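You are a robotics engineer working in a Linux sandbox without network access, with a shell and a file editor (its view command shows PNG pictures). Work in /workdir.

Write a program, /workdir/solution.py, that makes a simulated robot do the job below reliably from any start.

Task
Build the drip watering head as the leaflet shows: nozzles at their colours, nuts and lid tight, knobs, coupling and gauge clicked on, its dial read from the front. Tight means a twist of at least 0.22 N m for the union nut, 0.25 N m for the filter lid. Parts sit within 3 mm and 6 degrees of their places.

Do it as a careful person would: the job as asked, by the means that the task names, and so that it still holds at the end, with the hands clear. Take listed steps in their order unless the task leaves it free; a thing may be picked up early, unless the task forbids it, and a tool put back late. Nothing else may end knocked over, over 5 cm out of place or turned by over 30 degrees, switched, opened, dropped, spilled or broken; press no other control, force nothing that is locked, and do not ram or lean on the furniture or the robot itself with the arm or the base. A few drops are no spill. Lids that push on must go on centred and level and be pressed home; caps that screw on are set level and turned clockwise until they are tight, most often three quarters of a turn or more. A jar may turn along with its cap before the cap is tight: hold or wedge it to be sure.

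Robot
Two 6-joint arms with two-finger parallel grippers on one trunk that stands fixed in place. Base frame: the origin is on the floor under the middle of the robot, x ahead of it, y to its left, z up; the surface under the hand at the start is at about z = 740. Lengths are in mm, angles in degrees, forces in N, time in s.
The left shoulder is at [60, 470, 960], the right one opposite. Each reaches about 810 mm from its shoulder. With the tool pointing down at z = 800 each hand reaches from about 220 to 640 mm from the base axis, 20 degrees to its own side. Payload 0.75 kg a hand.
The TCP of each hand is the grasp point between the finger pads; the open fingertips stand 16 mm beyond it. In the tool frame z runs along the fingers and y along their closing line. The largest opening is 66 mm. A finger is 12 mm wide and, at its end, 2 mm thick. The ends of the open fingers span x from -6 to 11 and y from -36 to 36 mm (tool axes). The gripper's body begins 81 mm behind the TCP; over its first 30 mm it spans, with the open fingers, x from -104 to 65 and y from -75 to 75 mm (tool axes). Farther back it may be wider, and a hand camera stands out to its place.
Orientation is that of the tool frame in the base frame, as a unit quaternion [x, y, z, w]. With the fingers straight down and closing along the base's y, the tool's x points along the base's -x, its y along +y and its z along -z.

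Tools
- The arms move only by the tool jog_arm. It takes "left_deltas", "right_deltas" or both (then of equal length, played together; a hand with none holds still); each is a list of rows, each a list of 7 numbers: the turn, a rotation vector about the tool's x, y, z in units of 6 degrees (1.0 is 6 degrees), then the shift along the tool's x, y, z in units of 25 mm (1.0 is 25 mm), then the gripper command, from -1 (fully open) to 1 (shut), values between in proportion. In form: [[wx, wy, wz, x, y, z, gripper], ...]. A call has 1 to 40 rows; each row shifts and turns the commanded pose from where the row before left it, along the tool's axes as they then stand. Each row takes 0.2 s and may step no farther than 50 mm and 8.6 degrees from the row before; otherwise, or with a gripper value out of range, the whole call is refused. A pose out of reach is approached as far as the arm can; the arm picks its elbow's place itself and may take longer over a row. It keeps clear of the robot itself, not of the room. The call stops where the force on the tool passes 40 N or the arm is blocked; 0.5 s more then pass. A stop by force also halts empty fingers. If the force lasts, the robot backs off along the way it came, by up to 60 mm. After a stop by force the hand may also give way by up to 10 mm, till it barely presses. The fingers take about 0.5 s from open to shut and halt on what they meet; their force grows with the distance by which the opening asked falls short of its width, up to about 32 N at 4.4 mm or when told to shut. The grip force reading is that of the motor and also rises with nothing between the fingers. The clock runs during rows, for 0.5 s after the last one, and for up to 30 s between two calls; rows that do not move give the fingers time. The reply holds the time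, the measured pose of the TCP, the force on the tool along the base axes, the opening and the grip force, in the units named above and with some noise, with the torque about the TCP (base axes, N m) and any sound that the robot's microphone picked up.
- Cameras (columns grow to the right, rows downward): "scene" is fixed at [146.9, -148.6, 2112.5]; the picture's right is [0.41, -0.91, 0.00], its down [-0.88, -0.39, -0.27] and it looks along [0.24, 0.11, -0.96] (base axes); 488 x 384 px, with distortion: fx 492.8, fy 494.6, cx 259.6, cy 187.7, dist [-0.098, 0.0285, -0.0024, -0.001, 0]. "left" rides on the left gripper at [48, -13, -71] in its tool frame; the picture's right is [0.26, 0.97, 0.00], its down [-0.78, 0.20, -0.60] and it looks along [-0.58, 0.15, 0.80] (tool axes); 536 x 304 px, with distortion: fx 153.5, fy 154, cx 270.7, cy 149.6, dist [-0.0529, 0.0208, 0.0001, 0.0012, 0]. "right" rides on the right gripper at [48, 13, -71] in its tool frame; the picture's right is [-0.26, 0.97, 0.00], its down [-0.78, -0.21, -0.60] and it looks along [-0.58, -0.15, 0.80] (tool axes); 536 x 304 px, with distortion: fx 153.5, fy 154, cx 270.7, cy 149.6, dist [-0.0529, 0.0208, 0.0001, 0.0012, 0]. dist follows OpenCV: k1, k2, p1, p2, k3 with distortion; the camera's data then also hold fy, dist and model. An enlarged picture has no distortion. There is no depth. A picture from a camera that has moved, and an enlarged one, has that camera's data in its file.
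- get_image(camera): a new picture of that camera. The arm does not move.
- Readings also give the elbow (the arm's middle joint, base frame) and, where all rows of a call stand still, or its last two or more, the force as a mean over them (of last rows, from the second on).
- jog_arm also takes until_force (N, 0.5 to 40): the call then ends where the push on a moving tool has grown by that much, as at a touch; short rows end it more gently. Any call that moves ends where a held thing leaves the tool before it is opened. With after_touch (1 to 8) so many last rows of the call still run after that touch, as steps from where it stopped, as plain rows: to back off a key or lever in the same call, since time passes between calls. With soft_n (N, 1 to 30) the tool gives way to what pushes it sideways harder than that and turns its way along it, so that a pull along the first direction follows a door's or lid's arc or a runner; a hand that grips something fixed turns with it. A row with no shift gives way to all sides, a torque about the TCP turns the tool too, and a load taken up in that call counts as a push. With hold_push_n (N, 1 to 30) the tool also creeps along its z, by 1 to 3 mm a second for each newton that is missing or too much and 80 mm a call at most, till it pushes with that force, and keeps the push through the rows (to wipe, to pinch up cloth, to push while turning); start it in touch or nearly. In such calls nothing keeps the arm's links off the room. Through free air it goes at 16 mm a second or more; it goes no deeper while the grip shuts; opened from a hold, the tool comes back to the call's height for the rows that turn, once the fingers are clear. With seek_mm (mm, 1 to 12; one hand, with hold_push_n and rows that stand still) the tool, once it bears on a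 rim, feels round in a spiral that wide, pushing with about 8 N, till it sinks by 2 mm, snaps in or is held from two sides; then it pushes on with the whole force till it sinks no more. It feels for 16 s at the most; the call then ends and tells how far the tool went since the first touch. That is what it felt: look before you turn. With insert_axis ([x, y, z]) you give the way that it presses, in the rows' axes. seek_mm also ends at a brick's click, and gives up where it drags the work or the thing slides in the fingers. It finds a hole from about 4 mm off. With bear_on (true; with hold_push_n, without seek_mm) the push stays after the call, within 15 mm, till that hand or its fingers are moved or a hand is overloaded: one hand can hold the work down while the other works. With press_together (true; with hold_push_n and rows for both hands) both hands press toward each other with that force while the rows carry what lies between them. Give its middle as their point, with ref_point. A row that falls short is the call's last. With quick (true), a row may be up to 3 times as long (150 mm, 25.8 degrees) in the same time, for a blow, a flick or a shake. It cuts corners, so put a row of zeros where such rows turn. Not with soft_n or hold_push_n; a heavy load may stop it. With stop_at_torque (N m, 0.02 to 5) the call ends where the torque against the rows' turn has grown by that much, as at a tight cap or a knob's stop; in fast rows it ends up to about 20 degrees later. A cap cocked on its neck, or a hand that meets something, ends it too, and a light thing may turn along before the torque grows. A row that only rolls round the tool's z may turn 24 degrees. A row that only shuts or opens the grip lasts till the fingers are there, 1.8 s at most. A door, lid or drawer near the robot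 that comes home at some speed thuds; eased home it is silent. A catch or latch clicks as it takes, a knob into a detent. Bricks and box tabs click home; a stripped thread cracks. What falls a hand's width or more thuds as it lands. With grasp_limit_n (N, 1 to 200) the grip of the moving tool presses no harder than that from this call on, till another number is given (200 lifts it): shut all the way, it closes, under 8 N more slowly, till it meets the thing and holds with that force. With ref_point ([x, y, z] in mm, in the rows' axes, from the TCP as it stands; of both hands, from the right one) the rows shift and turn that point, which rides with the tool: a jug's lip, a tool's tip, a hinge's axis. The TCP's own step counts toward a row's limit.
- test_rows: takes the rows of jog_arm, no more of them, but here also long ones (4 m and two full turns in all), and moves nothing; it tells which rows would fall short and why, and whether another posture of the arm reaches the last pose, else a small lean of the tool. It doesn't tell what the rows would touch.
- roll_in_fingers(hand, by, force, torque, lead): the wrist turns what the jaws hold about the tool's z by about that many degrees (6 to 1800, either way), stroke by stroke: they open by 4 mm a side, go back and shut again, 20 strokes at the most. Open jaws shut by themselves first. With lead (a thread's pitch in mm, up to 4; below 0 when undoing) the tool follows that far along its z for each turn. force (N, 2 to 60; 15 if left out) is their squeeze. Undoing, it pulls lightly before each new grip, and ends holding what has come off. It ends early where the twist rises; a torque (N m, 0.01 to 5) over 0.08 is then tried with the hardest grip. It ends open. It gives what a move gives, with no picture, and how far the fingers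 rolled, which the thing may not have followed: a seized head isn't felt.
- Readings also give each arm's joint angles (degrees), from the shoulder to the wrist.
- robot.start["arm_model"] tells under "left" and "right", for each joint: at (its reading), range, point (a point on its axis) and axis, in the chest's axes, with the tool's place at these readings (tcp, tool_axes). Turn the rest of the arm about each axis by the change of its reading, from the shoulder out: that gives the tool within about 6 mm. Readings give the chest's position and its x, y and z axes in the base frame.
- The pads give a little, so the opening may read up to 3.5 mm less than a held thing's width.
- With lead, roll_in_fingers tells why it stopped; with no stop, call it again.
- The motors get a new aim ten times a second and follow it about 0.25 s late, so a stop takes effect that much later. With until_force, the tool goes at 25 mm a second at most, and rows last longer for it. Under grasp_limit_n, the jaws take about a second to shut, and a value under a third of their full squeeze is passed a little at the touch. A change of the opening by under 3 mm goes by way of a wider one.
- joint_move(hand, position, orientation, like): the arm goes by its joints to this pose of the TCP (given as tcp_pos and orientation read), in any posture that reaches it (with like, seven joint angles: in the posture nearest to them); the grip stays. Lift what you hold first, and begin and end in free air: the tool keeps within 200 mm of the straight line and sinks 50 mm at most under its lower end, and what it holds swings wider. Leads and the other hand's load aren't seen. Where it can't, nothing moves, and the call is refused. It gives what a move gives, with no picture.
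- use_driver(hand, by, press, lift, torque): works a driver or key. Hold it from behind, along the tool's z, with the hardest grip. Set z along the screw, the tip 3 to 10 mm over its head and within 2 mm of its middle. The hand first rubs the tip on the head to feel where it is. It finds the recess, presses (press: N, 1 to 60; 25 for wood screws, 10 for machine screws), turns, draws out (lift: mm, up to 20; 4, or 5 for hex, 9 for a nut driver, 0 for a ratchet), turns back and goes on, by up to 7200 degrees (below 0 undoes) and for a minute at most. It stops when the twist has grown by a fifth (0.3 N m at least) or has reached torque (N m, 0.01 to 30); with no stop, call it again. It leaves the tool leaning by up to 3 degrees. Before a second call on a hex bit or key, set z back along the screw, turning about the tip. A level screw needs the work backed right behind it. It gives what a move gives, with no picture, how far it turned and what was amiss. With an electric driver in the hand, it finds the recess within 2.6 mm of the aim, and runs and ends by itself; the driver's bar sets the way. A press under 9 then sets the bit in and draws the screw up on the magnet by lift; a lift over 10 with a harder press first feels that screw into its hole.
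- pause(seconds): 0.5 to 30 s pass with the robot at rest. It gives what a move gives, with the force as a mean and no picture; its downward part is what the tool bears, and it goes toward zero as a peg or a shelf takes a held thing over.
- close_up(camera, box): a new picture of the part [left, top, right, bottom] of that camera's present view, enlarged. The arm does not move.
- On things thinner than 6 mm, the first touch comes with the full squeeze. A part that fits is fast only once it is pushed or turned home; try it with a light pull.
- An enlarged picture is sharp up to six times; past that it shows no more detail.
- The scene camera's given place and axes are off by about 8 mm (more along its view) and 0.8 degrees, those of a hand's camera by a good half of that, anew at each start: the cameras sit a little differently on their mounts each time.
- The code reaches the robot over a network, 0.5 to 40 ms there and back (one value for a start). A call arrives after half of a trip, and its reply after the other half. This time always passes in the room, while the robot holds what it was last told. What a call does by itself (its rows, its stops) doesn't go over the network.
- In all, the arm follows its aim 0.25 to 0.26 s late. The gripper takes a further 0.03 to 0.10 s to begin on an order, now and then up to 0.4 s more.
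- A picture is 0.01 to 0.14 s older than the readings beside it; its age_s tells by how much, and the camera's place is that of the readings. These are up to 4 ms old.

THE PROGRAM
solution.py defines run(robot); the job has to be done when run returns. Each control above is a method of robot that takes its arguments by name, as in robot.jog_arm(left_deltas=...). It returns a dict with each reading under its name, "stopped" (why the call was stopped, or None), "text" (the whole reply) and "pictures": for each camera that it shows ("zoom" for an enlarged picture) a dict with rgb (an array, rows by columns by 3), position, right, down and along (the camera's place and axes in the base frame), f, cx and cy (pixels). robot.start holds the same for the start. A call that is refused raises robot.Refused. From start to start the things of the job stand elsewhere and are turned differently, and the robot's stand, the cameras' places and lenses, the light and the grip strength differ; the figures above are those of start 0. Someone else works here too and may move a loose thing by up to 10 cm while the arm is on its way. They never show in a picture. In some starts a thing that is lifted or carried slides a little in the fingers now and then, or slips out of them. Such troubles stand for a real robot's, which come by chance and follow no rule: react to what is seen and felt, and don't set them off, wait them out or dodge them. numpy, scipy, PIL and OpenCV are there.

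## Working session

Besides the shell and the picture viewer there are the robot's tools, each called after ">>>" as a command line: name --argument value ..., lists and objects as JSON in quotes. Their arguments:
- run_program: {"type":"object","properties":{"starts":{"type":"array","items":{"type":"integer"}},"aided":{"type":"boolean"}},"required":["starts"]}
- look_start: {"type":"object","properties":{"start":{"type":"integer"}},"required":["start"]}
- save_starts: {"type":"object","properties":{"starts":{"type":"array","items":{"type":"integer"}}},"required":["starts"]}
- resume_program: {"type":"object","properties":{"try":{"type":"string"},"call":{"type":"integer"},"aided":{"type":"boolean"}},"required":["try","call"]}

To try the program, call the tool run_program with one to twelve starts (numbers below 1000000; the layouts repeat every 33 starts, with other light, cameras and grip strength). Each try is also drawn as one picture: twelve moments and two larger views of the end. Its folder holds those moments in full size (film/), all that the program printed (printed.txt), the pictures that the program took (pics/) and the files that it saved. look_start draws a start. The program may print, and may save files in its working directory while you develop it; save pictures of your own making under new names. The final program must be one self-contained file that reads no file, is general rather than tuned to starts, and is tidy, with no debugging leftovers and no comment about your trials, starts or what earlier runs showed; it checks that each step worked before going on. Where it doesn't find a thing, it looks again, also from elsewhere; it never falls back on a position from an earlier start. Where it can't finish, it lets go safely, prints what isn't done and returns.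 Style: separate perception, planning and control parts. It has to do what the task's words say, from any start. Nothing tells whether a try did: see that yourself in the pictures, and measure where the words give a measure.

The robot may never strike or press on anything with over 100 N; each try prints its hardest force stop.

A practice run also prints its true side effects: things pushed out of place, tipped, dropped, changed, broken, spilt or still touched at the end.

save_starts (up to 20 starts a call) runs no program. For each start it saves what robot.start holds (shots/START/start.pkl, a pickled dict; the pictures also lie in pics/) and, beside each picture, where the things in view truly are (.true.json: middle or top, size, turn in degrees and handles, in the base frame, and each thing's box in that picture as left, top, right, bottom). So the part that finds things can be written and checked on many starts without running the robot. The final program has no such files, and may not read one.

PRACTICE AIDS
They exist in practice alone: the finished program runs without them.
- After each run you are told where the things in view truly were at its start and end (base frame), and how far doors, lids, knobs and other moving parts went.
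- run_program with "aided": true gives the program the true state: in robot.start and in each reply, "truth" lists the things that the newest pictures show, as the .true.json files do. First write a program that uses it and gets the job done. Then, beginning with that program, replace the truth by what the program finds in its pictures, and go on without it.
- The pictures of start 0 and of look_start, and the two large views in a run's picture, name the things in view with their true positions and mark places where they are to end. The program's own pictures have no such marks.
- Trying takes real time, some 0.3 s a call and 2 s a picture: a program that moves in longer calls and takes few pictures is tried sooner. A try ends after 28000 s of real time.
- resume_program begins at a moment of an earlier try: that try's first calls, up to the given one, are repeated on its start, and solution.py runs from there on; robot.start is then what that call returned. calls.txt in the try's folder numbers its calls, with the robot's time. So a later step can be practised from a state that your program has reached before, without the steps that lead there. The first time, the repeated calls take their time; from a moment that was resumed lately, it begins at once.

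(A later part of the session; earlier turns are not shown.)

```bash
cd /workdir; cat src/50_planning.py
```

```text
# ======================================================================================
# Planning
# ======================================================================================

@dataclass
class Bench:
    """What is known of the things on the table."""
    plate: Mark = None
    seats: list = field(default_factory=list)       # in the order of the leaflet
    loose: list = field(default_factory=list)       # parts that lie about
    boards: list = field(default_factory=list)      # the near and far corners of boxes that hold the boards
    last_seen: dict = field(default_factory=dict)   # where a part of each kind went missing
    back: float = 700.0                             # from here on the leaflet may lean

    @property
    def open_seats(self):
        return [seat for seat in self.seats if not seat.done]

    def place(self, seat, z=0.0):
        return carry(self.plate.pose, (seat.x, seat.y, z))

    def mounted(self, without=None):
        return [Part(seat.kind, self.plate.pose @ seat.at(seat.height))
                for seat in self.seats if seat.height is not None and seat is not without]

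    def beneath(self, seat):
        """The parts that lie open to view on the same fitting, while this one is not there yet."""
        below = [other for other in self.seats if other.done and (other.x, other.y) == (seat.x, seat.y)]
        return [] if seat.height is not None else below[-1:] if seat.kind is NUT else below

    def solids(self, without=None):
        """The cylinders that the parts fill, but for one loose part or one seat's."""
        return np.vstack([NO_SOLIDS] + [part.solids for part in self.loose + self.mounted(without) if part is not without])

    def patches(self, colour):
        """Sets of points that bound the known parts and the label of a colour."""
        labels = [carry(self.plate.pose, LABEL_CORNERS + (seat.x, 0, 0)) for seat in self.seats if seat.kind is NOZZLES.get(colour)]
        return labels + [part.hull for part in self.loose + self.mounted() if part.kind.colour == colour]

    def grounded(self, part):
        """The part's pose, raised or lowered to the table or the plate if it is seen that near to them."""
        hull = part.hull
        on_plate = (abs(carry(inverse(self.plate.pose), hull)[:, :2]) < PLATE_SIZE[:2] - 2).all(1)
        above = (hull[:, 2] - TABLE - PLATE_SIZE[2] * on_plate).min()
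        return shifted(part.pose, -above * UP) if above < 4 else part.pose

    def missing(self):
        """The kinds of the parts that are still needed and have not been seen well."""
        needed = Counter(seat.kind for seat in self.seats if seat.height is None)
        return needed - Counter(part.kind for part in self.loose if part.score > WELL_SEEN)

    def outline_boards(self):
        for kit in KITS:
            hulls = [part.hull[:, :2] for part in self.loose if part.kind in kit and part.score > WELL_SEEN]
            if hulls:
                low, high = np.vstack(hulls).min(0) - (40, 55), np.vstack(hulls).max(0) + (40, 55)
                outward = np.array([0, 300 * np.sign(low[1] + high[1])])
                self.boards.append((np.minimum(low, low + outward), np.maximum(high, high + outward)))
        self.back = max([carry(self.plate.pose, PLATE_CORNERS)[:, 0].max() + 30] + [high[0] for _, high in self.boards])

    def board_overlap(self, points):
        """How deep level points reach into the boxes of the boards."""
        return max([-1e3] + [np.minimum(points - low, high - points).min(-1).max() for low, high in self.boards])


class Room:
    """How high things stand over each spot of the table, for things grown sideways by several margins."""

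    CELL, COLUMNS, ROWS = 2.0, 550, 800

    def __init__(self, bench, without=None):
        solids = bench.solids(without)
        if bench.plate:
            solids = np.vstack([solids, PLATE.solids(bench.plate.pose)])
        lean = length(unit(solids[:, 3:6] - solids[:, :3])[:, :2])
        tops = solids[:, [2, 5]].max(1) + lean * solids[:, 6]
        self.heights = {}
        for margin in (2, 7, 16):
            leaflet = 2 * (np.arange(self.COLUMNS) * self.CELL + margin - bench.back).clip(min=0)
            heights = self.heights[margin] = np.tile(np.float32(TABLE + leaflet), (self.ROWS, 1))
            for low, high in bench.boards if margin > 2 else ():
                cv2.rectangle(heights, *self.cells([low, high]).tolist(), BOARD, -1)
            if bench.plate:
                slab = carry(bench.plate.pose, PLATE_CORNERS + margin * np.sign(PLATE_CORNERS))
                cv2.fillConvexPoly(heights, self.cells(slab), TABLE + PLATE_SIZE[2])
            heights[:, :round((STAND_FRONT + margin / 2) / self.CELL)] = STAND_TOP
            for k in tops.argsort():
                width = round(2 * (solids[k, 6] + margin) / self.CELL)
                cv2.line(heights, *self.cells([solids[k, :3], solids[k, 3:6]]).tolist(), tops[k], width)

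    def cells(self, points):
        cells = np.asarray(points)[:, :2] / self.CELL + (0.5, self.ROWS / 2 + 0.5)
        return cells.clip(0, (self.COLUMNS - 1, self.ROWS - 1)).astype(np.int32)

    def clearance(self, points, margin):
        """How far the points stay above all things."""
        columns, rows = self.cells(points).T
        return (points[:, 2] - self.heights[margin][rows, columns]).min()

    def cost(self, chain, tool, gap):
        """How awkward a pose of a hand is: infinite where it is out of reach or touches something."""
        if tool[2, 2] > -0.55 or chain.span(tool) > chain.REACH - 13:
            return np.inf
        fingers, hand = carry(tool, finger_skin(gap)), carry(tool, HAND_SKIN)
        if self.clearance(fingers, 2) < 0 or self.clearance(hand, 7) < 4:
            return np.inf
        crowding = max(0, -self.clearance(fingers, 7) - 8) + max(0, 20 - self.clearance(hand, 16))
        return reach_cost(chain, tool) + 0.12 * crowding

    def way(self, chain, start, goal, skin):
        """Postures that lift a hand, take it across over all things and lower it into the goal."""
        for level in np.arange(min(start[2, 3], goal[2, 3]), TABLE + 260, 15) if goal[2, 3] < TABLE + 260 else [0]:
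            ends = [drawn_in(chain, shifted(tool, UP * max(0, level - tool[2, 3]))) for tool in (start, goal)]
            across = np.vstack([carry(chain.forward(angles), skin) for angles in np.linspace(*ends, 16)])
            if across[:, 2].min() > BOARD + 60 and self.clearance(across, 16) > 18:
                break
        steep = [drawn_in(chain, shifted(tool, UP * np.clip(level - tool[2, 3], 0, 20))) for tool in (start, goal)]
        return [steep[0], *ends, steep[1], drawn_in(chain, goal)]


def reach_cost(chain, tool):
    """How awkward a pose is for an arm. The robot keeps clear of its stand by its readings, so these count too."""
    angles, span = chain.backward(tool), chain.span(tool)
    if angles is None or angles[4] < 24:
        return np.inf
    if tool[0, 3] < STAND_FRONT + 150:
        x, _, z = carry(chain.forward(angles - chain.errors), HAND_SKIN).T
        if ((x < STAND_FRONT + 5) & (z < STAND_TOP + 5)).any():
            return np.inf
    lean = angle_between(tool[:3, 2], -UP)
    return ((max(0, span - 555) / 15) ** 2 + (max(0, 300 - span) / 40) ** 2 + (lean / 22) ** 2
            + (angles[3] / 45) ** 2 + (angles[5] / 140) ** 2 + (max(0, abs(angles[5]) - 150) / 6) ** 2)


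def drawn_in(chain, tool):
    """The posture for a pose, or for the nearest one toward the shoulder that is within reach."""
    inward = unit((chain.shoulder - tool[:3, 3]) * (1, 1, 0))
    for way, tilt in itertools.product(range(0, 120, 6), (0, 4, -4)):
        angles = chain.backward(moved(tool, np.r_[way * inward, tilt * np.cross(UP, inward)]))
        if angles is not None:
            return angles
    raise Trouble(f"no posture near {tool[:3, 3].round()}")


def innermost(chain):
    """How near to the robot a hand can still turn a nut."""
    angles = drawn_in(chain, pose((250, 0, TABLE + 60), tool_turn(0)))
    return STAND_FRONT + 62 + max(0, (chain.forward(angles) - chain.forward(angles - chain.errors))[0, 3])


def parking(chain):
    side = np.sign(chain.shoulder[1])
    return pose((300, 400 * side, TABLE + 240), tool_turn(-15 * side))


def viewpoint(chain, mount, target, distance, pitch=0, turn=0):
    """A pose in which the hand's camera sees a target from a distance, clear of the fingers; None if there is none."""
    sight = unit(np.r_[-0.18 * unit(mount[:2, 3]), 1])
    for less, lean in itertools.product((1, 0.8, 0.6), range(pitch, 56, 5)):
        axes = tool_turn(heading(target - chain.shoulder) + turn, lean)
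        tool = pose(target - axes @ (mount[:3, 3] + less * distance * sight), axes)
        tool = shifted(tool, tool[:3, 2] * min(0, (TABLE + 150 - tool[2, 3]) / tool[2, 2]))
        if chain.span(tool) < chain.REACH - 14 and chain.backward(tool) is not None:
            return tool
    return None


# --- Taking a part from one place to another ------------------------------------------

YAWS = np.arange(0, 360, 15)


@dataclass
class Transfer:
    cost: float = np.inf
    hand: str = None
    hold: np.ndarray = None     # the part's pose in the tool's frame
    twist: np.ndarray = None    # how the part's frame is turned first to suit the hand
    target: np.ndarray = None   # the pose into which it is put
    gap: float = None           # how far the fingers are opened to take it


def cheapest(transfers):
    return min(transfers, key=lambda transfer: transfer.cost, default=Transfer())


def opening(kind, play=18):
    return 9 if kind is GASKET else min(66, kind.grip_width + play)


def holds(kind, pitches):
    """Poses that a part may have in the hand. The gasket is taken by its wall."""
    for pitch, side in itertools.product(pitches, (-1, 1) if kind is GASKET else (0,)):
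        axes = tool_turn(0, pitch)
        yield inverse(pose((0, side * (GASKET_WALL + 0.8), kind.grip_height + 3) - axes @ PAD, axes))


def twists(part):
    """The turns of a part's frame that leave it as it looks, and after which level jaws can close on it."""
    if abs(part.pose[2, 2]) > 0.7:
        return [flat_pose(0, 0, 0, yaw) for yaw in YAWS]
    level = flat_pose(0, 0, 0, heading(part.pose[2]))
    ends = [level] + [level @ pose(2 * part.kind.middle, rot((0, 180, 0)))] * part.kind.reversible
    return [end @ flat_pose(0, 0, 0, yaw) for end in ends for yaw in (0, 180)]


def wall_costs(chain, tools):
    """The gasket's wall is best taken where it is highest, with the jaws closing across the arm, which is exact that way."""
    outward = unit((tools[:, :3, 3] - chain.shoulder) * (1, 1, 0))
    return 0.5 * (tools[:, 2, 3].max() - tools[:, 2, 3]) + 4 * (tools[:, :3, 1] * outward).sum(1) ** 2


class Planner:
    """Chooses the hand, the grip and the places for each move."""

    EASY = 12.0         # a transfer that costs less needs no stop on the way
    STOP = 6.0          # the cost of a stop on the way

    def __init__(self, bench, chains):
        self.bench, self.chains = bench, chains

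    def transfer(self, room, part, targets, pitches, matched=False, pressed=False):
        """The easiest way to bring a part into one of the target poses; if matched, into the one of its own turn.

        Where it is to be pressed there, the arm should not be stretched.
        """
        turns, best = twists(part), Transfer()
        at = max(part.pose, self.bench.grounded(part), key=lambda at: at[2, 3])
        for gap, narrow in ((opening(part.kind), 0), (opening(part.kind, 7), 8)):
            if best.cost < np.inf:
                break
            for (hand, chain), hold in itertools.product(self.chains.items(), holds(part.kind, pitches)):
                tools = [at @ turn @ inverse(hold) for turn in turns]
                take = np.array([room.cost(chain, tool, gap) for tool in tools]) + narrow
                if part.kind is GASKET:
                    take += wall_costs(chain, np.array(tools))
                if take.min() < best.cost:
                    put = np.array([room.cost(chain, tool, opening(part.kind) - 8) + pressed * (max(0, chain.span(tool) - 555) / 7) ** 2
                                    for tool in targets @ inverse(hold)])
                    i, k = [(take + put).argmin()] * 2 if matched else (take.argmin(), put.argmin())
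                    best = cheapest([best, Transfer(take[i] + put[k], hand, hold, turns[i], targets[k], gap)])
        return best

    def to_seat(self, part, seat, room=None):
        if not part.upright:
            return Transfer()
        targets = [self.bench.plate.pose @ seat.at(seat.rest + 4, yaw - part.dial) for yaw in YAWS]
        pitches = range(0, int(part.kind.steepest) + 1, 5)
        return self.transfer(room or Room(self.bench, part), part, targets, pitches,
                             matched=part.kind is GAUGE, pressed=seat.fastening == "click")

    def free_spots(self, room, kind, near, keep_out=None):
        """Places on the bare table, far enough from all things, the handiest first."""
        spots, around = [], np.vstack([circle(kind.radius + r, TABLE + 1, 24) for r in (-8, 10, 28)])
        for spot in lattice((255, 575, 9), (-440, 440, 23), (0, 0, 1)):
            outside = keep_out is None or cv2.pointPolygonTest(keep_out, tuple(spot[:2]), True) < -70
            if outside and room.clearance(around + spot, 7) > 0:
                spots.append(spot)
        chosen = []
        reaches = np.array([[length((spot - chain.shoulder)[:2]) for chain in self.chains.values()] for spot in spots])
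        for unease in (abs(reaches[:, 0] - 400), abs(reaches[:, 1] - 400), reaches.max(1) / 2) if spots else ():
            unease = unease + 0.15 * length(np.array(spots)[:, :2] - near[:2])
            chosen += [k for k in unease.argsort()[:2] if k not in chosen]
        return [spots[k] for k in chosen]

    def raisable(self, room, part):
        """Whether a part that lies can be taken so that the same grip sets it upright."""
        return any(room.cost(chain, part.pose @ turn @ inverse(hold), opening(part.kind)) < self.EASY
                   for chain in self.chains.values() for hold in holds(part.kind, (-40, 45, 50)) for turn in twists(part))

    def to_table(self, part, seat=None, keep_out=None):
        """The easiest way to set a part on the table, as upright as can be, and then handy for its seat.

        A squat part that is let go at a slant falls upright by itself.
        """
        room, kind = Room(self.bench, part), part.kind
        pitches = range(0, 46, 5) if part.upright else range(-180, 180, 5)
        spots = self.free_spots(room, kind, part.centre, keep_out)
        for lean in (0, 30, 90, 180) if kind.radius > 0.75 * kind.height else (0, 90):
            turns = [rot(UP * yaw) @ rot((0, way, 0)) for yaw in YAWS for way in {lean, -lean}]
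            transfers = []
            for x, y, _ in spots:
                targets = [kind.resting(x, y, TABLE, turn) for turn in turns]
                targets = [target for target in targets if lean != 90 or self.raisable(room, Part(kind, target))]
                transfer = self.transfer(room, part, targets, pitches) if targets else Transfer()
                if transfer.cost < np.inf and seat and not lean:
                    staged = Part(kind, transfer.target, dial=part.dial - heading(transfer.twist[:, 0]))
                    transfer.cost += min(self.to_seat(staged, seat, room).cost, 40)
                transfers.append(transfer)
            if cheapest(transfers).cost < np.inf or part.pose[2, 2] > 0.99:
                break
        return cheapest(transfers)

    def next_move(self, part, seat):
        """A transfer that brings a part nearer to its seat, and whether it ends there."""
        direct = self.to_seat(part, seat)
        if direct.cost > self.EASY:
            staged = self.to_table(part, seat)
            if staged.cost + self.STOP < direct.cost:
                return staged, False
        if direct.cost == np.inf:
            raise Trouble(f"no way to take the {part.kind.name} at {part.centre.round()}")
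        return direct, True

    def to_rest(self, hand, load, near):
        """Where a part that is in the hand already is best set down: upright, if the hold allows it."""
        room, chain, kind = Room(self.bench), self.chains[hand], load.kind
        spots = self.free_spots(room, kind, near)
        upright, as_held = [rot(UP * yaw) for yaw in YAWS], [tool_turn(yaw, 10) @ load.pose[:3, :3] for yaw in YAWS]
        for turns, drop in itertools.product((upright, as_held), (0, 4, 10)):
            targets = [kind.resting(x, y, TABLE + drop, turn) for x, y, _ in spots for turn in turns]
            best = cheapest(Transfer(room.cost(chain, target @ inverse(load.pose), opening(kind) - 8), target=target)
                            for target in targets)
            if best.cost < np.inf:
                return best.target
        raise Trouble(f"no place to put the {kind.name} down")

    def screwing(self, place):
        """The hand that turns a nut or a lid."""
        return min(self.chains, key=lambda hand: length((place - self.chains[hand].shoulder)[:2]))

    def pressing(self, seat):
        """The hand, and its pose on the plate, that presses a part home from above."""
        room, (gap, top) = Room(self.bench, seat), PRESSED[seat.kind]
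        place, presses = self.bench.place(seat, seat.home + top), []
        clear, steepest = UP * max(0, seat.rim + 4 - seat.home - top), 20 if seat.kind in RINGS else 40
        for (hand, chain), pitch, turn in itertools.product(self.chains.items(), range(0, steepest + 1, 5), range(-90, 91, 15)):
            yaw = heading(place - chain.shoulder) + turn
            tool = pose(place, tool_turn(yaw, pitch)) @ pose(-FINGERTIP)
            cost = room.cost(chain, shifted(tool, clear), gap) + max(0, chain.span(tool) - 530) / 15
            if seat.high_side is not None:
                cost += 20 * np.cos(np.radians(yaw - self.bench.plate.yaw - seat.high_side)) ** 2
            presses.append(Transfer(cost, hand, target=tool))
        if cheapest(presses).cost == np.inf:
            raise Trouble(f"no way to press the {seat.kind.name} home")
        return cheapest(presses).hand, inverse(self.bench.plate.pose) @ cheapest(presses).target

    # --- Bringing the plate within reach ----------------------------------------------

    def plate_cost(self, plate, limits):
        """How awkward the work that is left would be with the plate in a pose, and whether it could be done."""
        corners = carry(plate, PLATE_CORNERS)[:, :2]
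        border = np.linspace(corners, np.roll(corners, 1, 0), 12).reshape(-1, 2)
        cost = 0.4 * max(0, TABLE_FRONT + 8 - corners[:, 0].min()) + 0.3 * max(0, self.bench.board_overlap(border))
        feasible = True
        for seat in self.bench.open_seats:
            place = carry(plate, (seat.x, seat.y, 0))
            reaches = {hand: length((place - chain.shoulder)[:2]) for hand, chain in self.chains.items()}
            sides = [np.sign(part.centre[1]) for part in self.bench.loose if part.kind is seat.kind]
            pitch = max(0, reaches["left" if sum(sides) > 0 else "right"] - 560) / 3.4
            cost += min((pitch / 22) ** 2 + 0.5 * max(0, pitch - seat.kind.steepest), 5)
            if seat.fastening == "screw":
                hand = self.screwing(place)
                cost += (max(0, reaches[hand] - 555) / 10) ** 2 + (max(0, limits[hand] + 5 - place[0]) / 6) ** 2
                feasible &= reaches[hand] < 579 and place[0] > limits[hand] - 5
        return cost, feasible

    def plate_goal(self):
        """The shift that brings the plate where it is best worked on, or None if it stands well enough."""
        plate, limits = self.bench.plate.pose, {hand: innermost(chain) for hand, chain in self.chains.items()}
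        shifts = lattice((270, 450, 19), (-120, 120, 25), (TABLE, TABLE, 1)) - plate[:3, 3]
        costs = np.array([self.plate_cost(shifted(plate, shift), limits)[0] for shift in shifts]) + 0.01 * length(shifts)
        cost, feasible = self.plate_cost(plate, limits)
        best = shifts[costs.argmin()]
        return None if (feasible and cost < costs.min() + 5) or length(best) < 8 else best

    def swept(self, shift):
        """The level outline of the plate's way."""
        corners = carry(self.bench.plate.pose, PLATE_CORNERS)
        return cv2.convexHull(np.vstack([corners, corners + shift, corners + shift * (1, 0, 0)])[:, :2].astype(np.float32))

    def next_stroke(self, shift):
        """The first part of a shift of the plate: it is drawn out between the boards before it goes sideways."""
        corners = carry(self.bench.plate.pose, PLATE_CORNERS)[:, :2]
        border = np.linspace(corners, np.roll(corners, 1, 0), 24).reshape(-1, 2)
        overlaps = [self.bench.board_overlap(border + share * shift[:2]) for share in np.linspace(0, 1, 12)]
        if max(overlaps) > max(overlaps[0], overlaps[-1], 0) + 4 and abs(shift[0]) > 15:
            shift = shift * (1, 0, 0)
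        return shift / np.ceil(length(shift) / 150)

    def pulling_grips(self, shift):
        """For each hand a pose and an opening at one of the plate's posts, from which both can shift it."""
        room, plate, options = Room(self.bench), self.bench.plate.pose, {hand: [] for hand in HANDS}
        for (hand, chain), (x, y, radius) in itertools.product(self.chains.items(), PLATE_POSTS):
            grips, gap = [], 2 * radius + 15
            for (z, shallow), pitch, turn in itertools.product(((26, 0), (33, 0.7), (41, 4)), (5, 15, 25, 35, 42),
                                                               range(-45, 46, 15)):
                post = carry(plate, (x, y, z))
                axes = tool_turn(heading(post - chain.shoulder) + turn, pitch)
                tool = pose(post - axes @ FINGERTIP, axes)
                cost = room.cost(chain, tool, gap)
                if cost < np.inf:
                    cost += 0.5 * reach_cost(chain, shifted(tool, shift)) + shallow - 0.7 * (pitch / 22) ** 2
                    grips.append((cost, tool, gap))
            options[hand] += sorted(grips, key=lambda grip: grip[0])[:12]
        pairs = [(a[0] + b[0] + 2 * self.pull_softness((a[1], b[1]), shift), a, b)
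                 for a, b in itertools.product(*options.values()) if length((a[1] - b[1])[:3, 3]) > 100]
        for cost, *grips in sorted(pairs, key=lambda pair: pair[0]):
            left, right = (carry(tool, np.vstack([HAND_SKIN, finger_skin(gap)[::5]])) for _, tool, gap in grips)
            if cost < np.inf and cdist(left, right).min() > 28:
                return {hand: grip[1:] for hand, grip in zip(HANDS, grips)}
        raise Trouble("the hands cannot both get hold of the plate")

    def pull_softness(self, tools, shift):
        """The mm per N by which two arms give when they pull the plate: each is stiff only toward its shoulder."""
        stiffness = np.zeros((3, 3))
        for tool, chain in zip(tools, self.chains.values()):
            lever, out = (carry(tool, FINGERTIP) - self.bench.plate.pose[:3, 3])[:2], unit((tool[:3, 3] - chain.shoulder)[:2])
            wrench = np.vstack([np.eye(2), (-lever[1], lever[0])])
            stiffness += wrench @ (np.eye(2) / 11 + np.outer(out, out) / 1.7) @ wrench.T
        pull = np.r_[unit(shift[:2]), 0]
        return pull @ np.linalg.solve(stiffness, pull)
```

```bash
cd /workdir; cat src/80_skills.py src/90_job.py
```

```text
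# ======================================================================================
# Control: what the hands do
# ======================================================================================

class Hands:
    """Takes parts, puts them on and fastens them."""

    FINE = (0.3, 0.3, 1.5, 1, 1, 2)
    FEWEST_DEGREES = 700        # a thread that jams sooner is cocked, and is turned back
    QUICK_DEGREES = 850         # from here on its end may come within the next stroke
    PECKS = [(0, 0), (0, 0), (0.9, 0), (-0.9, 0), (0, 0.9), (0, -0.9), (1.2, 1.2), (-1.2, -1.2), (1.2, -1.2), (-1.2, 1.2)]

    def __init__(self, body, bench, lookout, planner):
        self.body, self.bench, self.lookout, self.planner = body, bench, lookout, planner

    def travel(self, arm, goal):
        self.body.travel({arm: goal}, Room(self.bench))

    # --- Taking and putting down ------------------------------------------------------

    def approach(self, part, transfer):
        """Brings the open hand over a part; tells whether the part is as the transfer expects it."""
        arm, before, dial = self.body.arms[transfer.hand], part.pose, part.dial
        tool = part.pose @ transfer.twist @ inverse(transfer.hold)
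        arm.grip = 1 - (66 if part.kind is GASKET else transfer.gap) / 33
        self.travel(arm, shifted(tool, UP * (part.hull[:, 2].max() + 40 - carry(tool, FINGERTIP)[2])))
        if not self.lookout.see_part(arm, part, 24):
            self.bench.loose.remove(part)
            self.bench.last_seen[part.kind] = part.centre
            self.lookout.take_parts(arm.look(around(part.centre, 110, 0, 0)))
            self.lookout.search(part.centre, 2)
            return False
        change, tool = twist_between(before, part.pose), part.pose @ transfer.twist @ inverse(transfer.hold)
        same = length(change[:3]) < 8 and length(change[3:]) < 6 and abs(wrap(part.dial - dial)) < 5
        return same and reach_cost(arm.chain, tool) < np.inf and arm.chain.span(tool) < arm.chain.REACH - 9

    def push_gasket(self, arm, part, grasp, side):
        """Pushes the gasket against the boss of its holder, which leaves room for a finger on one side."""
        def centred():
            return shifted(grasp(), -side * (GASKET_WALL + 0.8) * part.pose[:3, 1] - 0.8 * UP)

        arm.move(shifted(centred(), 10 * UP), pace=15)
        self.lookout.see_part(arm, part, 4)
        arm.settle(shifted(centred(), 7 * UP), slack=(0.6, 0.6, 2, 1, 1, 2), tries=4)
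        arm.sink(centred())
        out = side * part.pose[:3, 1]
        arm.creep(shifted(centred(), 9.5 * out))
        arm.move(shifted(centred(), 5 * out), shifted(centred(), 5 * out + 10 * UP), pace=6)
        part.pose = shifted(part.pose, 2 * out)

    def pick(self, part, transfer):
        arm, kind = self.body.arms[transfer.hand], part.kind
        part.pose, part.dial = part.pose @ transfer.twist, part.dial - heading(transfer.twist[:, 0])

        def grasp():
            return part.pose @ inverse(transfer.hold)

        side = np.sign(inverse(transfer.hold)[1, 3])
        if kind is GASKET and angle_between(part.pose[:3, 2], UP) < 6 and part.pose[2, 3] > BOARD + 0.5:
            self.push_gasket(arm, part, grasp, side)
        arm.grip = 1 - transfer.gap / 33
        clear = max(part.hull[:, 2].max() - carry(grasp(), FINGERTIP)[2], 0)
        arm.move(shifted(grasp(), UP * (clear + 8)), pace=15)
        if not self.lookout.see_part(arm, part, 10 if kind is GASKET else 6):
            raise Trouble(f"the {kind.name} is not seen any more")
        arm.settle(shifted(grasp(), UP * (clear + 5)), slack=self.FINE if kind in RINGS else (0.7, 0.7, 2, 1, 1, 2), tries=5)
        arm.sink(grasp())
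        hold = inverse(arm.tool) @ part.pose
        arm.open_to(0, grasp_limit_n=kind.squeeze)
        self.body.call("pause", seconds=0.5)
        if not kind.grip_width - 4.5 < arm.gap < kind.grip_width + 2.5 or arm.gap < 2:
            raise Trouble(f"the fingers closed to {arm.gap:.0f} mm on the {kind.name}")
        hold[1, 3] = np.sign(hold[1, 3]) * GASKET_WALL if kind is GASKET else 0
        self.bench.loose.remove(part)
        arm.load, arm.load_gap = Part(kind, hold, dial=part.dial), arm.gap
        arm.move(shifted(arm.tool, 22 * UP), pace=6)
        self.lookout.see_held(arm, sure=False)

    def let_go(self, arm, push=0.0):
        """Opens the fingers a little and lifts them clear of the part."""
        part, arm.load = arm.held, None
        self.body.play({arm: arm.ease(push)})
        arm.open_to(min(66, arm.load_gap + (6.5 if part.kind is GASKET else 9)))
        clear = part.hull[:, 2].max() - carry(arm.tool, FINGERTIP)[2]
        arm.move(shifted(arm.tool, UP * (clear + 22)), pace=10)

    def put_down(self, arm, target):
        """Sets the part that is in the hand on the table."""
        def tool():
            return target @ inverse(arm.load.pose)

        self.travel(arm, shifted(tool(), 25 * UP))
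        self.lookout.see_held(arm)
        arm.move(shifted(tool(), 8 * UP), pace=10)
        arm.settle(shifted(tool(), 7 * UP), arm.load.pose[:3, 3], slack=(3, 3, 2, 0.8, 0.8, 3), tries=3)
        for depth in (-4, -2, 0, 2, 4, 6, 8):
            arm.creep(shifted(tool(), -depth * UP))
            if arm.held.pose[2, 3] > target[2, 3] - depth + 2:
                break
        self.bench.loose.append(arm.held)
        self.let_go(arm)

    # --- Putting on -------------------------------------------------------------------

    def lower(self, arm, seat, base):
        """Takes the held part down an upright line through `base`; tells whether it got to its rest."""
        def height():
            return arm.held.pose[2, 3] - base[2, 3]

        def tool(z):
            return shifted(base, UP * z) @ inverse(arm.load.pose)

        if seat.kind in RINGS:
            tips = carry(inverse(arm.load.pose), finger_skin(arm.gap))[:, 2].min()
            rest = max(seat.rest, seat.rim + 0.7 - tips)
            arm.sink(tool(rest + 0.7), arm.load.pose[:3, 3])
            arm.settle(tool(rest), arm.load.pose[:3, 3], slack=(0.25, 0.25, 1, 1.5, 1.5, 3), tries=6)
            return height() < rest + 3
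        push, stalls, clicks, self.body.latched = 0, 0, seat.fastening == "click", False
        with contextlib.suppress(Stopped):
            for _ in range(40):
                was = height()
                step = 1 if push else stalls + (2.5 if clicks else np.clip((was - seat.rest) / 2, 2.5, 9))
                arm.creep(tool(max(was - step, seat.rest - 3)), push, arm.load.pose[:3, 3])
                gained, depth = was - height(), seat.rim - height()
                if depth < -1:      # still in the air, where a push would take the hand aside
                    stalls = stalls + 1 if gained < 0.8 else 0
                else:
                    push, stalls = push + (3 if gained < 0.8 else -min(push, 3) if gained > 2.5 else 0), 0
                if clicks and push and length((arm.held.pose - base)[:2, 3]) > 4.3:
                    return self.body.latched or depth > 8
                hardest = 3 if not clicks else 6 if depth < 1 else 12 if depth < 3 else 24
                if self.body.latched or push > hardest or stalls > 3 or arm.force > 33 or height() < seat.rest - 4:
                    break
        return self.body.latched or height() < (seat.rim - 5 if clicks else min((seat.rim + seat.rest) / 2, seat.rest + 4))

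    def insert(self, arm, seat, target):
        """Puts the part that is in the hand on its seat."""
        plate = self.bench.plate.pose
        yaw = heading((inverse(plate) @ target)[:, 0])

        def place(z, offset=(0, 0)):
            return plate @ pose((*offset, 0)) @ seat.at(z, -arm.load.dial if seat.kind is GAUGE else yaw)

        def tool(z, offset=(0, 0)):
            return place(z, offset) @ inverse(arm.load.pose)

        def look(radius, fresh=False):
            self.lookout.see_held(arm)
            return self.lookout.see_plate(arm, arm.look(around(self.bench.place(seat, min(seat.rim, 80)), radius, 25, 5)), fresh)

        self.travel(arm, tool(seat.rim + 25))
        plate = look(65, fresh=True)
        for offset in self.PECKS[:2 if seat.kind in RINGS else None]:
            arm.move(tool(seat.rim + 5), pace=10)
            plate = look(42)
            arm.settle(tool(seat.rim + 3.5, offset), arm.load.pose[:3, 3], slack=self.FINE, tries=7)
            if self.lower(arm, seat, place(0, offset)):
                seat.height = seat.rest if seat.fastening == "screw" else seat.home
                self.let_go(arm, push=3 * (seat.fastening == "click"))
                seat.fast = seat.fastening == "click" and self.body.latched
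                return
            self.body.play({arm: arm.ease()})
        raise Trouble(f"the {seat.kind.name} does not go on")

    def press(self, seat):
        """Presses a part from above till it clicks, or a ring gently till it lies flat; gives the arm that did it."""
        hand, tool = self.planner.pressing(seat)
        arm, (gap, top) = self.body.arms[hand], PRESSED[seat.kind]
        arm.grip, clear = 1 - 52 / 33, 18 + seat.kind.height - top
        self.travel(arm, shifted(self.bench.plate.pose @ tool, (clear + 27) * UP))
        tool = self.lookout.see_plate(arm, arm.look(around(self.bench.place(seat, 55), 65, 25, 5)), fresh=True) @ tool
        arm.grip = 1 - gap / 33
        arm.move(shifted(tool, (clear + 5) * UP), pace=10)
        arm.settle(shifted(tool, (clear + 2) * UP), slack=(0.4, 0.4, 2, 2, 2, 3), tries=5)
        arm.sink(shifted(tool, 4 * UP))
        self.body.latched = False
        with contextlib.suppress(Stopped):
            for push in range(0, 4 if seat.kind in RINGS else 34, 3):
                arm.creep(shifted(tool, -UP), push)
                if self.body.latched or arm.force > 35:
                    break
        self.body.play({arm: arm.ease()})
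        arm.move(shifted(arm.tool, (clear + 22) * UP), pace=10)
        arm.open_to(52)
        seat.fast = self.body.latched
        return arm

    # --- Screwing ---------------------------------------------------------------------

    def screw(self, seat):
        """Turns a nut or a lid clockwise, stroke by stroke, till it is tight; gives the arm that did it."""
        arm, gap = self.body.arms[self.planner.screwing(self.bench.place(seat))], min(66, seat.kind.grip_width + 12)
        tips, plate = seat.home + (9 if seat.kind is LID else -1.5), self.bench.plate.pose

        def tool(z):
            place = carry(plate, (seat.x, seat.y, z + FINGERTIP[2]))
            return pose(place, tool_turn(heading(place - arm.chain.shoulder) + 150))

        def turn(stroke):
            arm.open_to(0, grasp_limit_n=200)
            if abs(arm.gap - seat.kind.grip_width) > 3.5:
                raise Trouble(f"the fingers closed to {arm.gap:.0f} mm on the {seat.kind.name}")
            begin = arm.rolled
            try:
                outcome = stroke()
            finally:
                seat.turned += arm.rolled - begin
            self.body.play({arm: arm.ease()})
            arm.open_to(gap)
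            return outcome

        arm.grip = 1 - gap / 33
        self.travel(arm, tool(seat.rest + 50))
        plate = self.lookout.see_plate(arm, arm.look(around(self.bench.place(seat, 55), 65, 25, 5)), fresh=True)
        arm.move(tool(seat.rest + seat.kind.height + 5), pace=15)
        plate = self.lookout.see_plate(arm, arm.look(around(self.bench.place(seat, 55), 50, 25, 5)))
        arm.settle(tool(seat.rest + seat.kind.height + 3), (0, 0, 16), slack=(0.5, 0.5, 2, 0.7, 0.7, 3), tries=5)
        arm.sink(tool(tips))
        stiff = tight = False
        for _ in range(9):
            arm.settle(tool(tips), (0, 0, 16), slack=(0.4, 0.4, 1.5, 0.7, 0.7, 5), tries=4)
            tight = stiff and turn(lambda: self.tighten(arm))
            if tight:
                break
            stiff = not stiff and turn(lambda: self.spin(arm, 10 if seat.turned < self.QUICK_DEGREES else 4))
            arm.roll(-150 - arm.rolled, 22)
            arm.learn_lead(0.4)
        seat.fast = tight and seat.turned > self.FEWEST_DEGREES
        if seat.fast:
            seat.height = seat.home
        elif tight:
            for _ in range(int(seat.turned / 300) + 2):
                arm.roll(150 - arm.rolled, 22)
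                turn(lambda: arm.roll(-300, 10))
            seat.turned = 0.0
        arm.move(shifted(arm.tool, UP * (seat.height + seat.kind.height + 22 - tips)), pace=10)
        return arm

    @staticmethod
    def spin(arm, step):
        """One stroke of the wrist; tells whether the thread grew stiff."""
        while arm.rolled < 145:
            if not arm.roll(min(150 - arm.rolled, 39 * step), step, stop_at_torque=0.16) or arm.roll_lag > 1.6:
                return True
        return False

    @staticmethod
    def tighten(arm):
        """Turns on in small steps; tells whether that took a firm twist, which shows in how far the wrist lags."""
        twists = [0]
        while len(twists) < 17 and twists[-1] < 0.6:
            arm.roll(2, 2)
            twists.append(arm.roll_lag * arm.STIFFNESS[5])
        return max(twists) > 0.36 and twists[-1] > 0.21

    # --- Shifting the plate -----------------------------------------------------------

    def drag(self, shift):
        """Both hands take a post of the plate each and slide it over the table."""
        grips = {self.body.arms[hand]: grip for hand, grip in self.planner.pulling_grips(shift).items()}
        tools, planned = {}, self.bench.plate.pose
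        for arm, (_, gap) in grips.items():
            arm.grip = 1 - gap / 33
        self.body.travel({arm: shifted(tool, 70 * UP) for arm, (tool, _) in grips.items()}, Room(self.bench))
        for arm, (tool, _) in grips.items():
            view = arm.look(around(carry(tool, FINGERTIP), 70, 10, 30))
            tools[arm] = self.lookout.see_plate(arm, view, fresh=not tools) @ inverse(planned) @ tool
            if length((tools[arm] - tool)[:3, 3]) > 20:
                raise Trouble("the plate has moved")
        self.body.move({arm: arm.straight([shifted(tool, 42 * UP)]) for arm, tool in tools.items()}, pace=15)
        for arm, tool in tools.items():
            arm.settle(shifted(tool, 40 * UP), slack=(0.8, 0.8, 3, 2, 2, 3), tries=3)
            arm.sink(tool)
            arm.grip = 1.0
        self.body.play({arm: arm.still(5) for arm in tools}, grasp_limit_n=200)
        try:
            self.pull(list(tools), shift)
        finally:
            for arm in tools:
                arm.lead = np.zeros(6)
            self.body.play({arm: arm.ease() for arm in tools})
            for arm, (_, gap) in grips.items():
                arm.grip = 1 - gap / 33
            self.body.play({arm: arm.still(3) for arm in tools})
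            self.body.move({arm: [drawn_in(arm.chain, shifted(arm.tool, z * UP)) for z in (15, 35, 75)] for arm in tools}, pace=12)

    def pull(self, arms, shift):
        """The arms learn from step to step by how much they must lead; a slight lift eases the plate."""
        starts, plate = {arm: arm.tool for arm in arms}, self.bench.plate
        count = int(length(shift) / 18) + 1
        for arm in arms:
            arm.lead += arm.give_for(3 * UP, FINGERTIP)
        for share in np.r_[np.arange(1, count + 1) / count, 1]:
            if min(arm.gap for arm in arms) < 20:
                break
            self.body.move({arm: [arm.posture(shifted(starts[arm], share * shift))] for arm in arms}, pace=8, rest=False)
            x, y, _ = np.mean([(arm.tool - starts[arm])[:3, 3] for arm in arms], axis=0)
            self.bench.plate = Mark(plate.x + x, plate.y + y, TABLE, plate.yaw)


# ======================================================================================
# The job
# ======================================================================================

class Job:
    def __init__(self, robot):
        self.body, self.bench = Body(robot), Bench(seats=leaflet_steps(list(NOZZLES)))
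        self.planner = Planner(self.bench, self.body.calibration.arms)
        self.lookout = Lookout(self.body, self.bench)
        self.hands = Hands(self.body, self.bench, self.lookout, self.planner)
        self.vain_searches = Counter()

    def get_ready(self):
        self.body.park(Room(self.bench))
        self.lookout.calibrate()
        self.bench.seats = leaflet_steps(self.lookout.label_colours())
        self.lookout.search(np.array([self.bench.plate.x, -200, TABLE]), 30)
        self.bench.outline_boards()

    def find(self, kind):
        """A loose part of a kind: of those that are well seen, the nearest one to the robot."""
        if kind in self.bench.missing() and self.vain_searches[kind] < 2:
            lost = [(self.lookout.search_fallen, 20)] if kind in self.bench.last_seen else []
            for search, views in lost + [(self.lookout.search, 30), (self.lookout.search_fallen, 80)]:
                if kind in self.bench.missing():
                    search(self.bench.last_seen.get(kind, self.bench.plate.pose[:3, 3]), views, kind)
            self.vain_searches[kind] += kind in self.bench.missing()
        parts = [part for part in self.bench.loose if part.kind is kind]
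        if not parts:
            raise Trouble(f"no {kind.name} is to be found")
        return min(parts, key=lambda part: length(part.centre[:2]) + 1000 * (part.score < WELL_SEEN))

    def bring(self, seat):
        """Takes a part to its seat, by way of the table where one grip does not do; gives the arm that put it on."""
        for _ in range(8):
            part = self.find(seat.kind)
            transfer, last = self.planner.next_move(part, seat)
            if self.hands.approach(part, transfer):
                arm = self.body.arms[transfer.hand]
                self.hands.pick(part, transfer)
                if last:
                    self.hands.insert(arm, seat, transfer.target)
                    return arm
                self.hands.put_down(arm, transfer.target)
        raise Trouble(f"the {seat.kind.name} cannot be brought to its place")

    def clear_away(self, part, keep_out):
        transfer = self.planner.to_table(part, keep_out=keep_out)
        if transfer.cost == np.inf:
            raise Trouble(f"the {part.kind.name} cannot be taken out of the plate's way")
        if self.hands.approach(part, transfer):
            self.hands.pick(part, transfer)
            self.hands.put_down(self.body.arms[transfer.hand], transfer.target)

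    def place_plate(self):
        """Slides the plate to where the hands reach all that is left to do."""
        for _ in range(10):
            shift = self.planner.plate_goal()
            if shift is None:
                return
            way = self.planner.swept(shift)
            blocking = [part for part in self.bench.loose
                        if cv2.pointPolygonTest(way, tuple(part.centre[:2]), True) > -part.kind.radius - 15]
            if blocking:
                self.clear_away(blocking[0], way)
            else:
                self.hands.drag(self.planner.next_stroke(shift))
                self.body.park(Room(self.bench))
                self.lookout.locate_plate()
                for arm in self.body.arms.values():
                    self.lookout.sight_plate(arm, [(270, 15, 0)])

    def check(self, seat, arm=None):
        if not self.lookout.see_seated(seat, arm):
            raise Trouble(f"the {seat.kind.name} is not seen in its place")

    def fill(self, seat):
        """Does what is still to be done at a seat."""
        self.empty_hands()
        self.place_plate()
        self.check(seat, self.bring(seat) if seat.height is None else None)
        for _ in range(2):
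            if not seat.fast:
                self.check(seat, self.hands.screw(seat) if seat.fastening == "screw" else self.hands.press(seat))
        if not seat.fast and seat.kind not in RINGS:        # a ring is also pressed flat by the part that follows it
            raise Trouble(f"the {seat.kind.name} is not fast")
        seat.done = True

    def empty_hands(self):
        for arm in self.body.arms.values():
            if arm.load:
                self.hands.put_down(arm, self.planner.to_rest(arm.hand, arm.load, arm.held.centre))

    def note_loss(self, arm):
        """A part has left the fingers; if that was over its seat, it may be in place."""
        lost, arm.load = arm.held, None
        self.bench.last_seen[lost.kind] = lost.centre
        seat = self.bench.open_seats[0]
        if seat.kind is lost.kind and length((self.bench.place(seat) - lost.centre)[:2]) < 15:
            seat.height = seat.rest if seat.fastening == "screw" else seat.home

    def withdraw(self):
        """Takes the hands up and out of the work; a hand keeps the part that it carries."""
        for arm in self.body.arms.values():
            if arm.load and not arm.holding:
                self.note_loss(arm)
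        for arm in self.body.arms.values():
            self.body.play({arm: arm.ease()})
            if not arm.load:
                arm.open_to(min(66, arm.gap + 12))
            if arm.tool[2, 3] < TABLE + 140:
                self.body.move({arm: [drawn_in(arm.chain, shifted(arm.tool, z * UP)) for z in (15, 35, 60)]}, pace=10)

    def recover(self):
        self.withdraw()
        self.lookout.locate_plate()
        self.empty_hands()
        for seat in self.bench.open_seats[:1]:
            for below in self.bench.beneath(seat):
                self.check(below)

    @staticmethod
    def succeeds(step, *arguments):
        try:
            step(*arguments)
        except (Trouble, ValueError, LookupError, ArithmeticError, cv2.error) as trouble:
            print("Trouble:", trouble)
            return False
        return True

    def attempt(self, tries, step, *arguments):
        for _ in range(tries):
            if self.succeeds(step, *arguments):
                return True
            self.succeeds(self.recover)
        return False

    def build(self):
        failures = Counter()
        while self.bench.open_seats and failures[self.bench.open_seats[0]] < 10 and sum(failures.values()) < 40:
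            seat = self.bench.open_seats[0]
            failures[seat] += not self.attempt(1, self.fill, seat)

    def finish(self):
        self.empty_hands()
        self.body.park(Room(self.bench))

    def run(self):
        if self.attempt(3, self.get_ready):
            self.build()
        self.attempt(3, self.finish)
        for seat in self.bench.open_seats:
            print("Not done:", seat.kind.name)


def run(robot):
    Job(robot).run()
```

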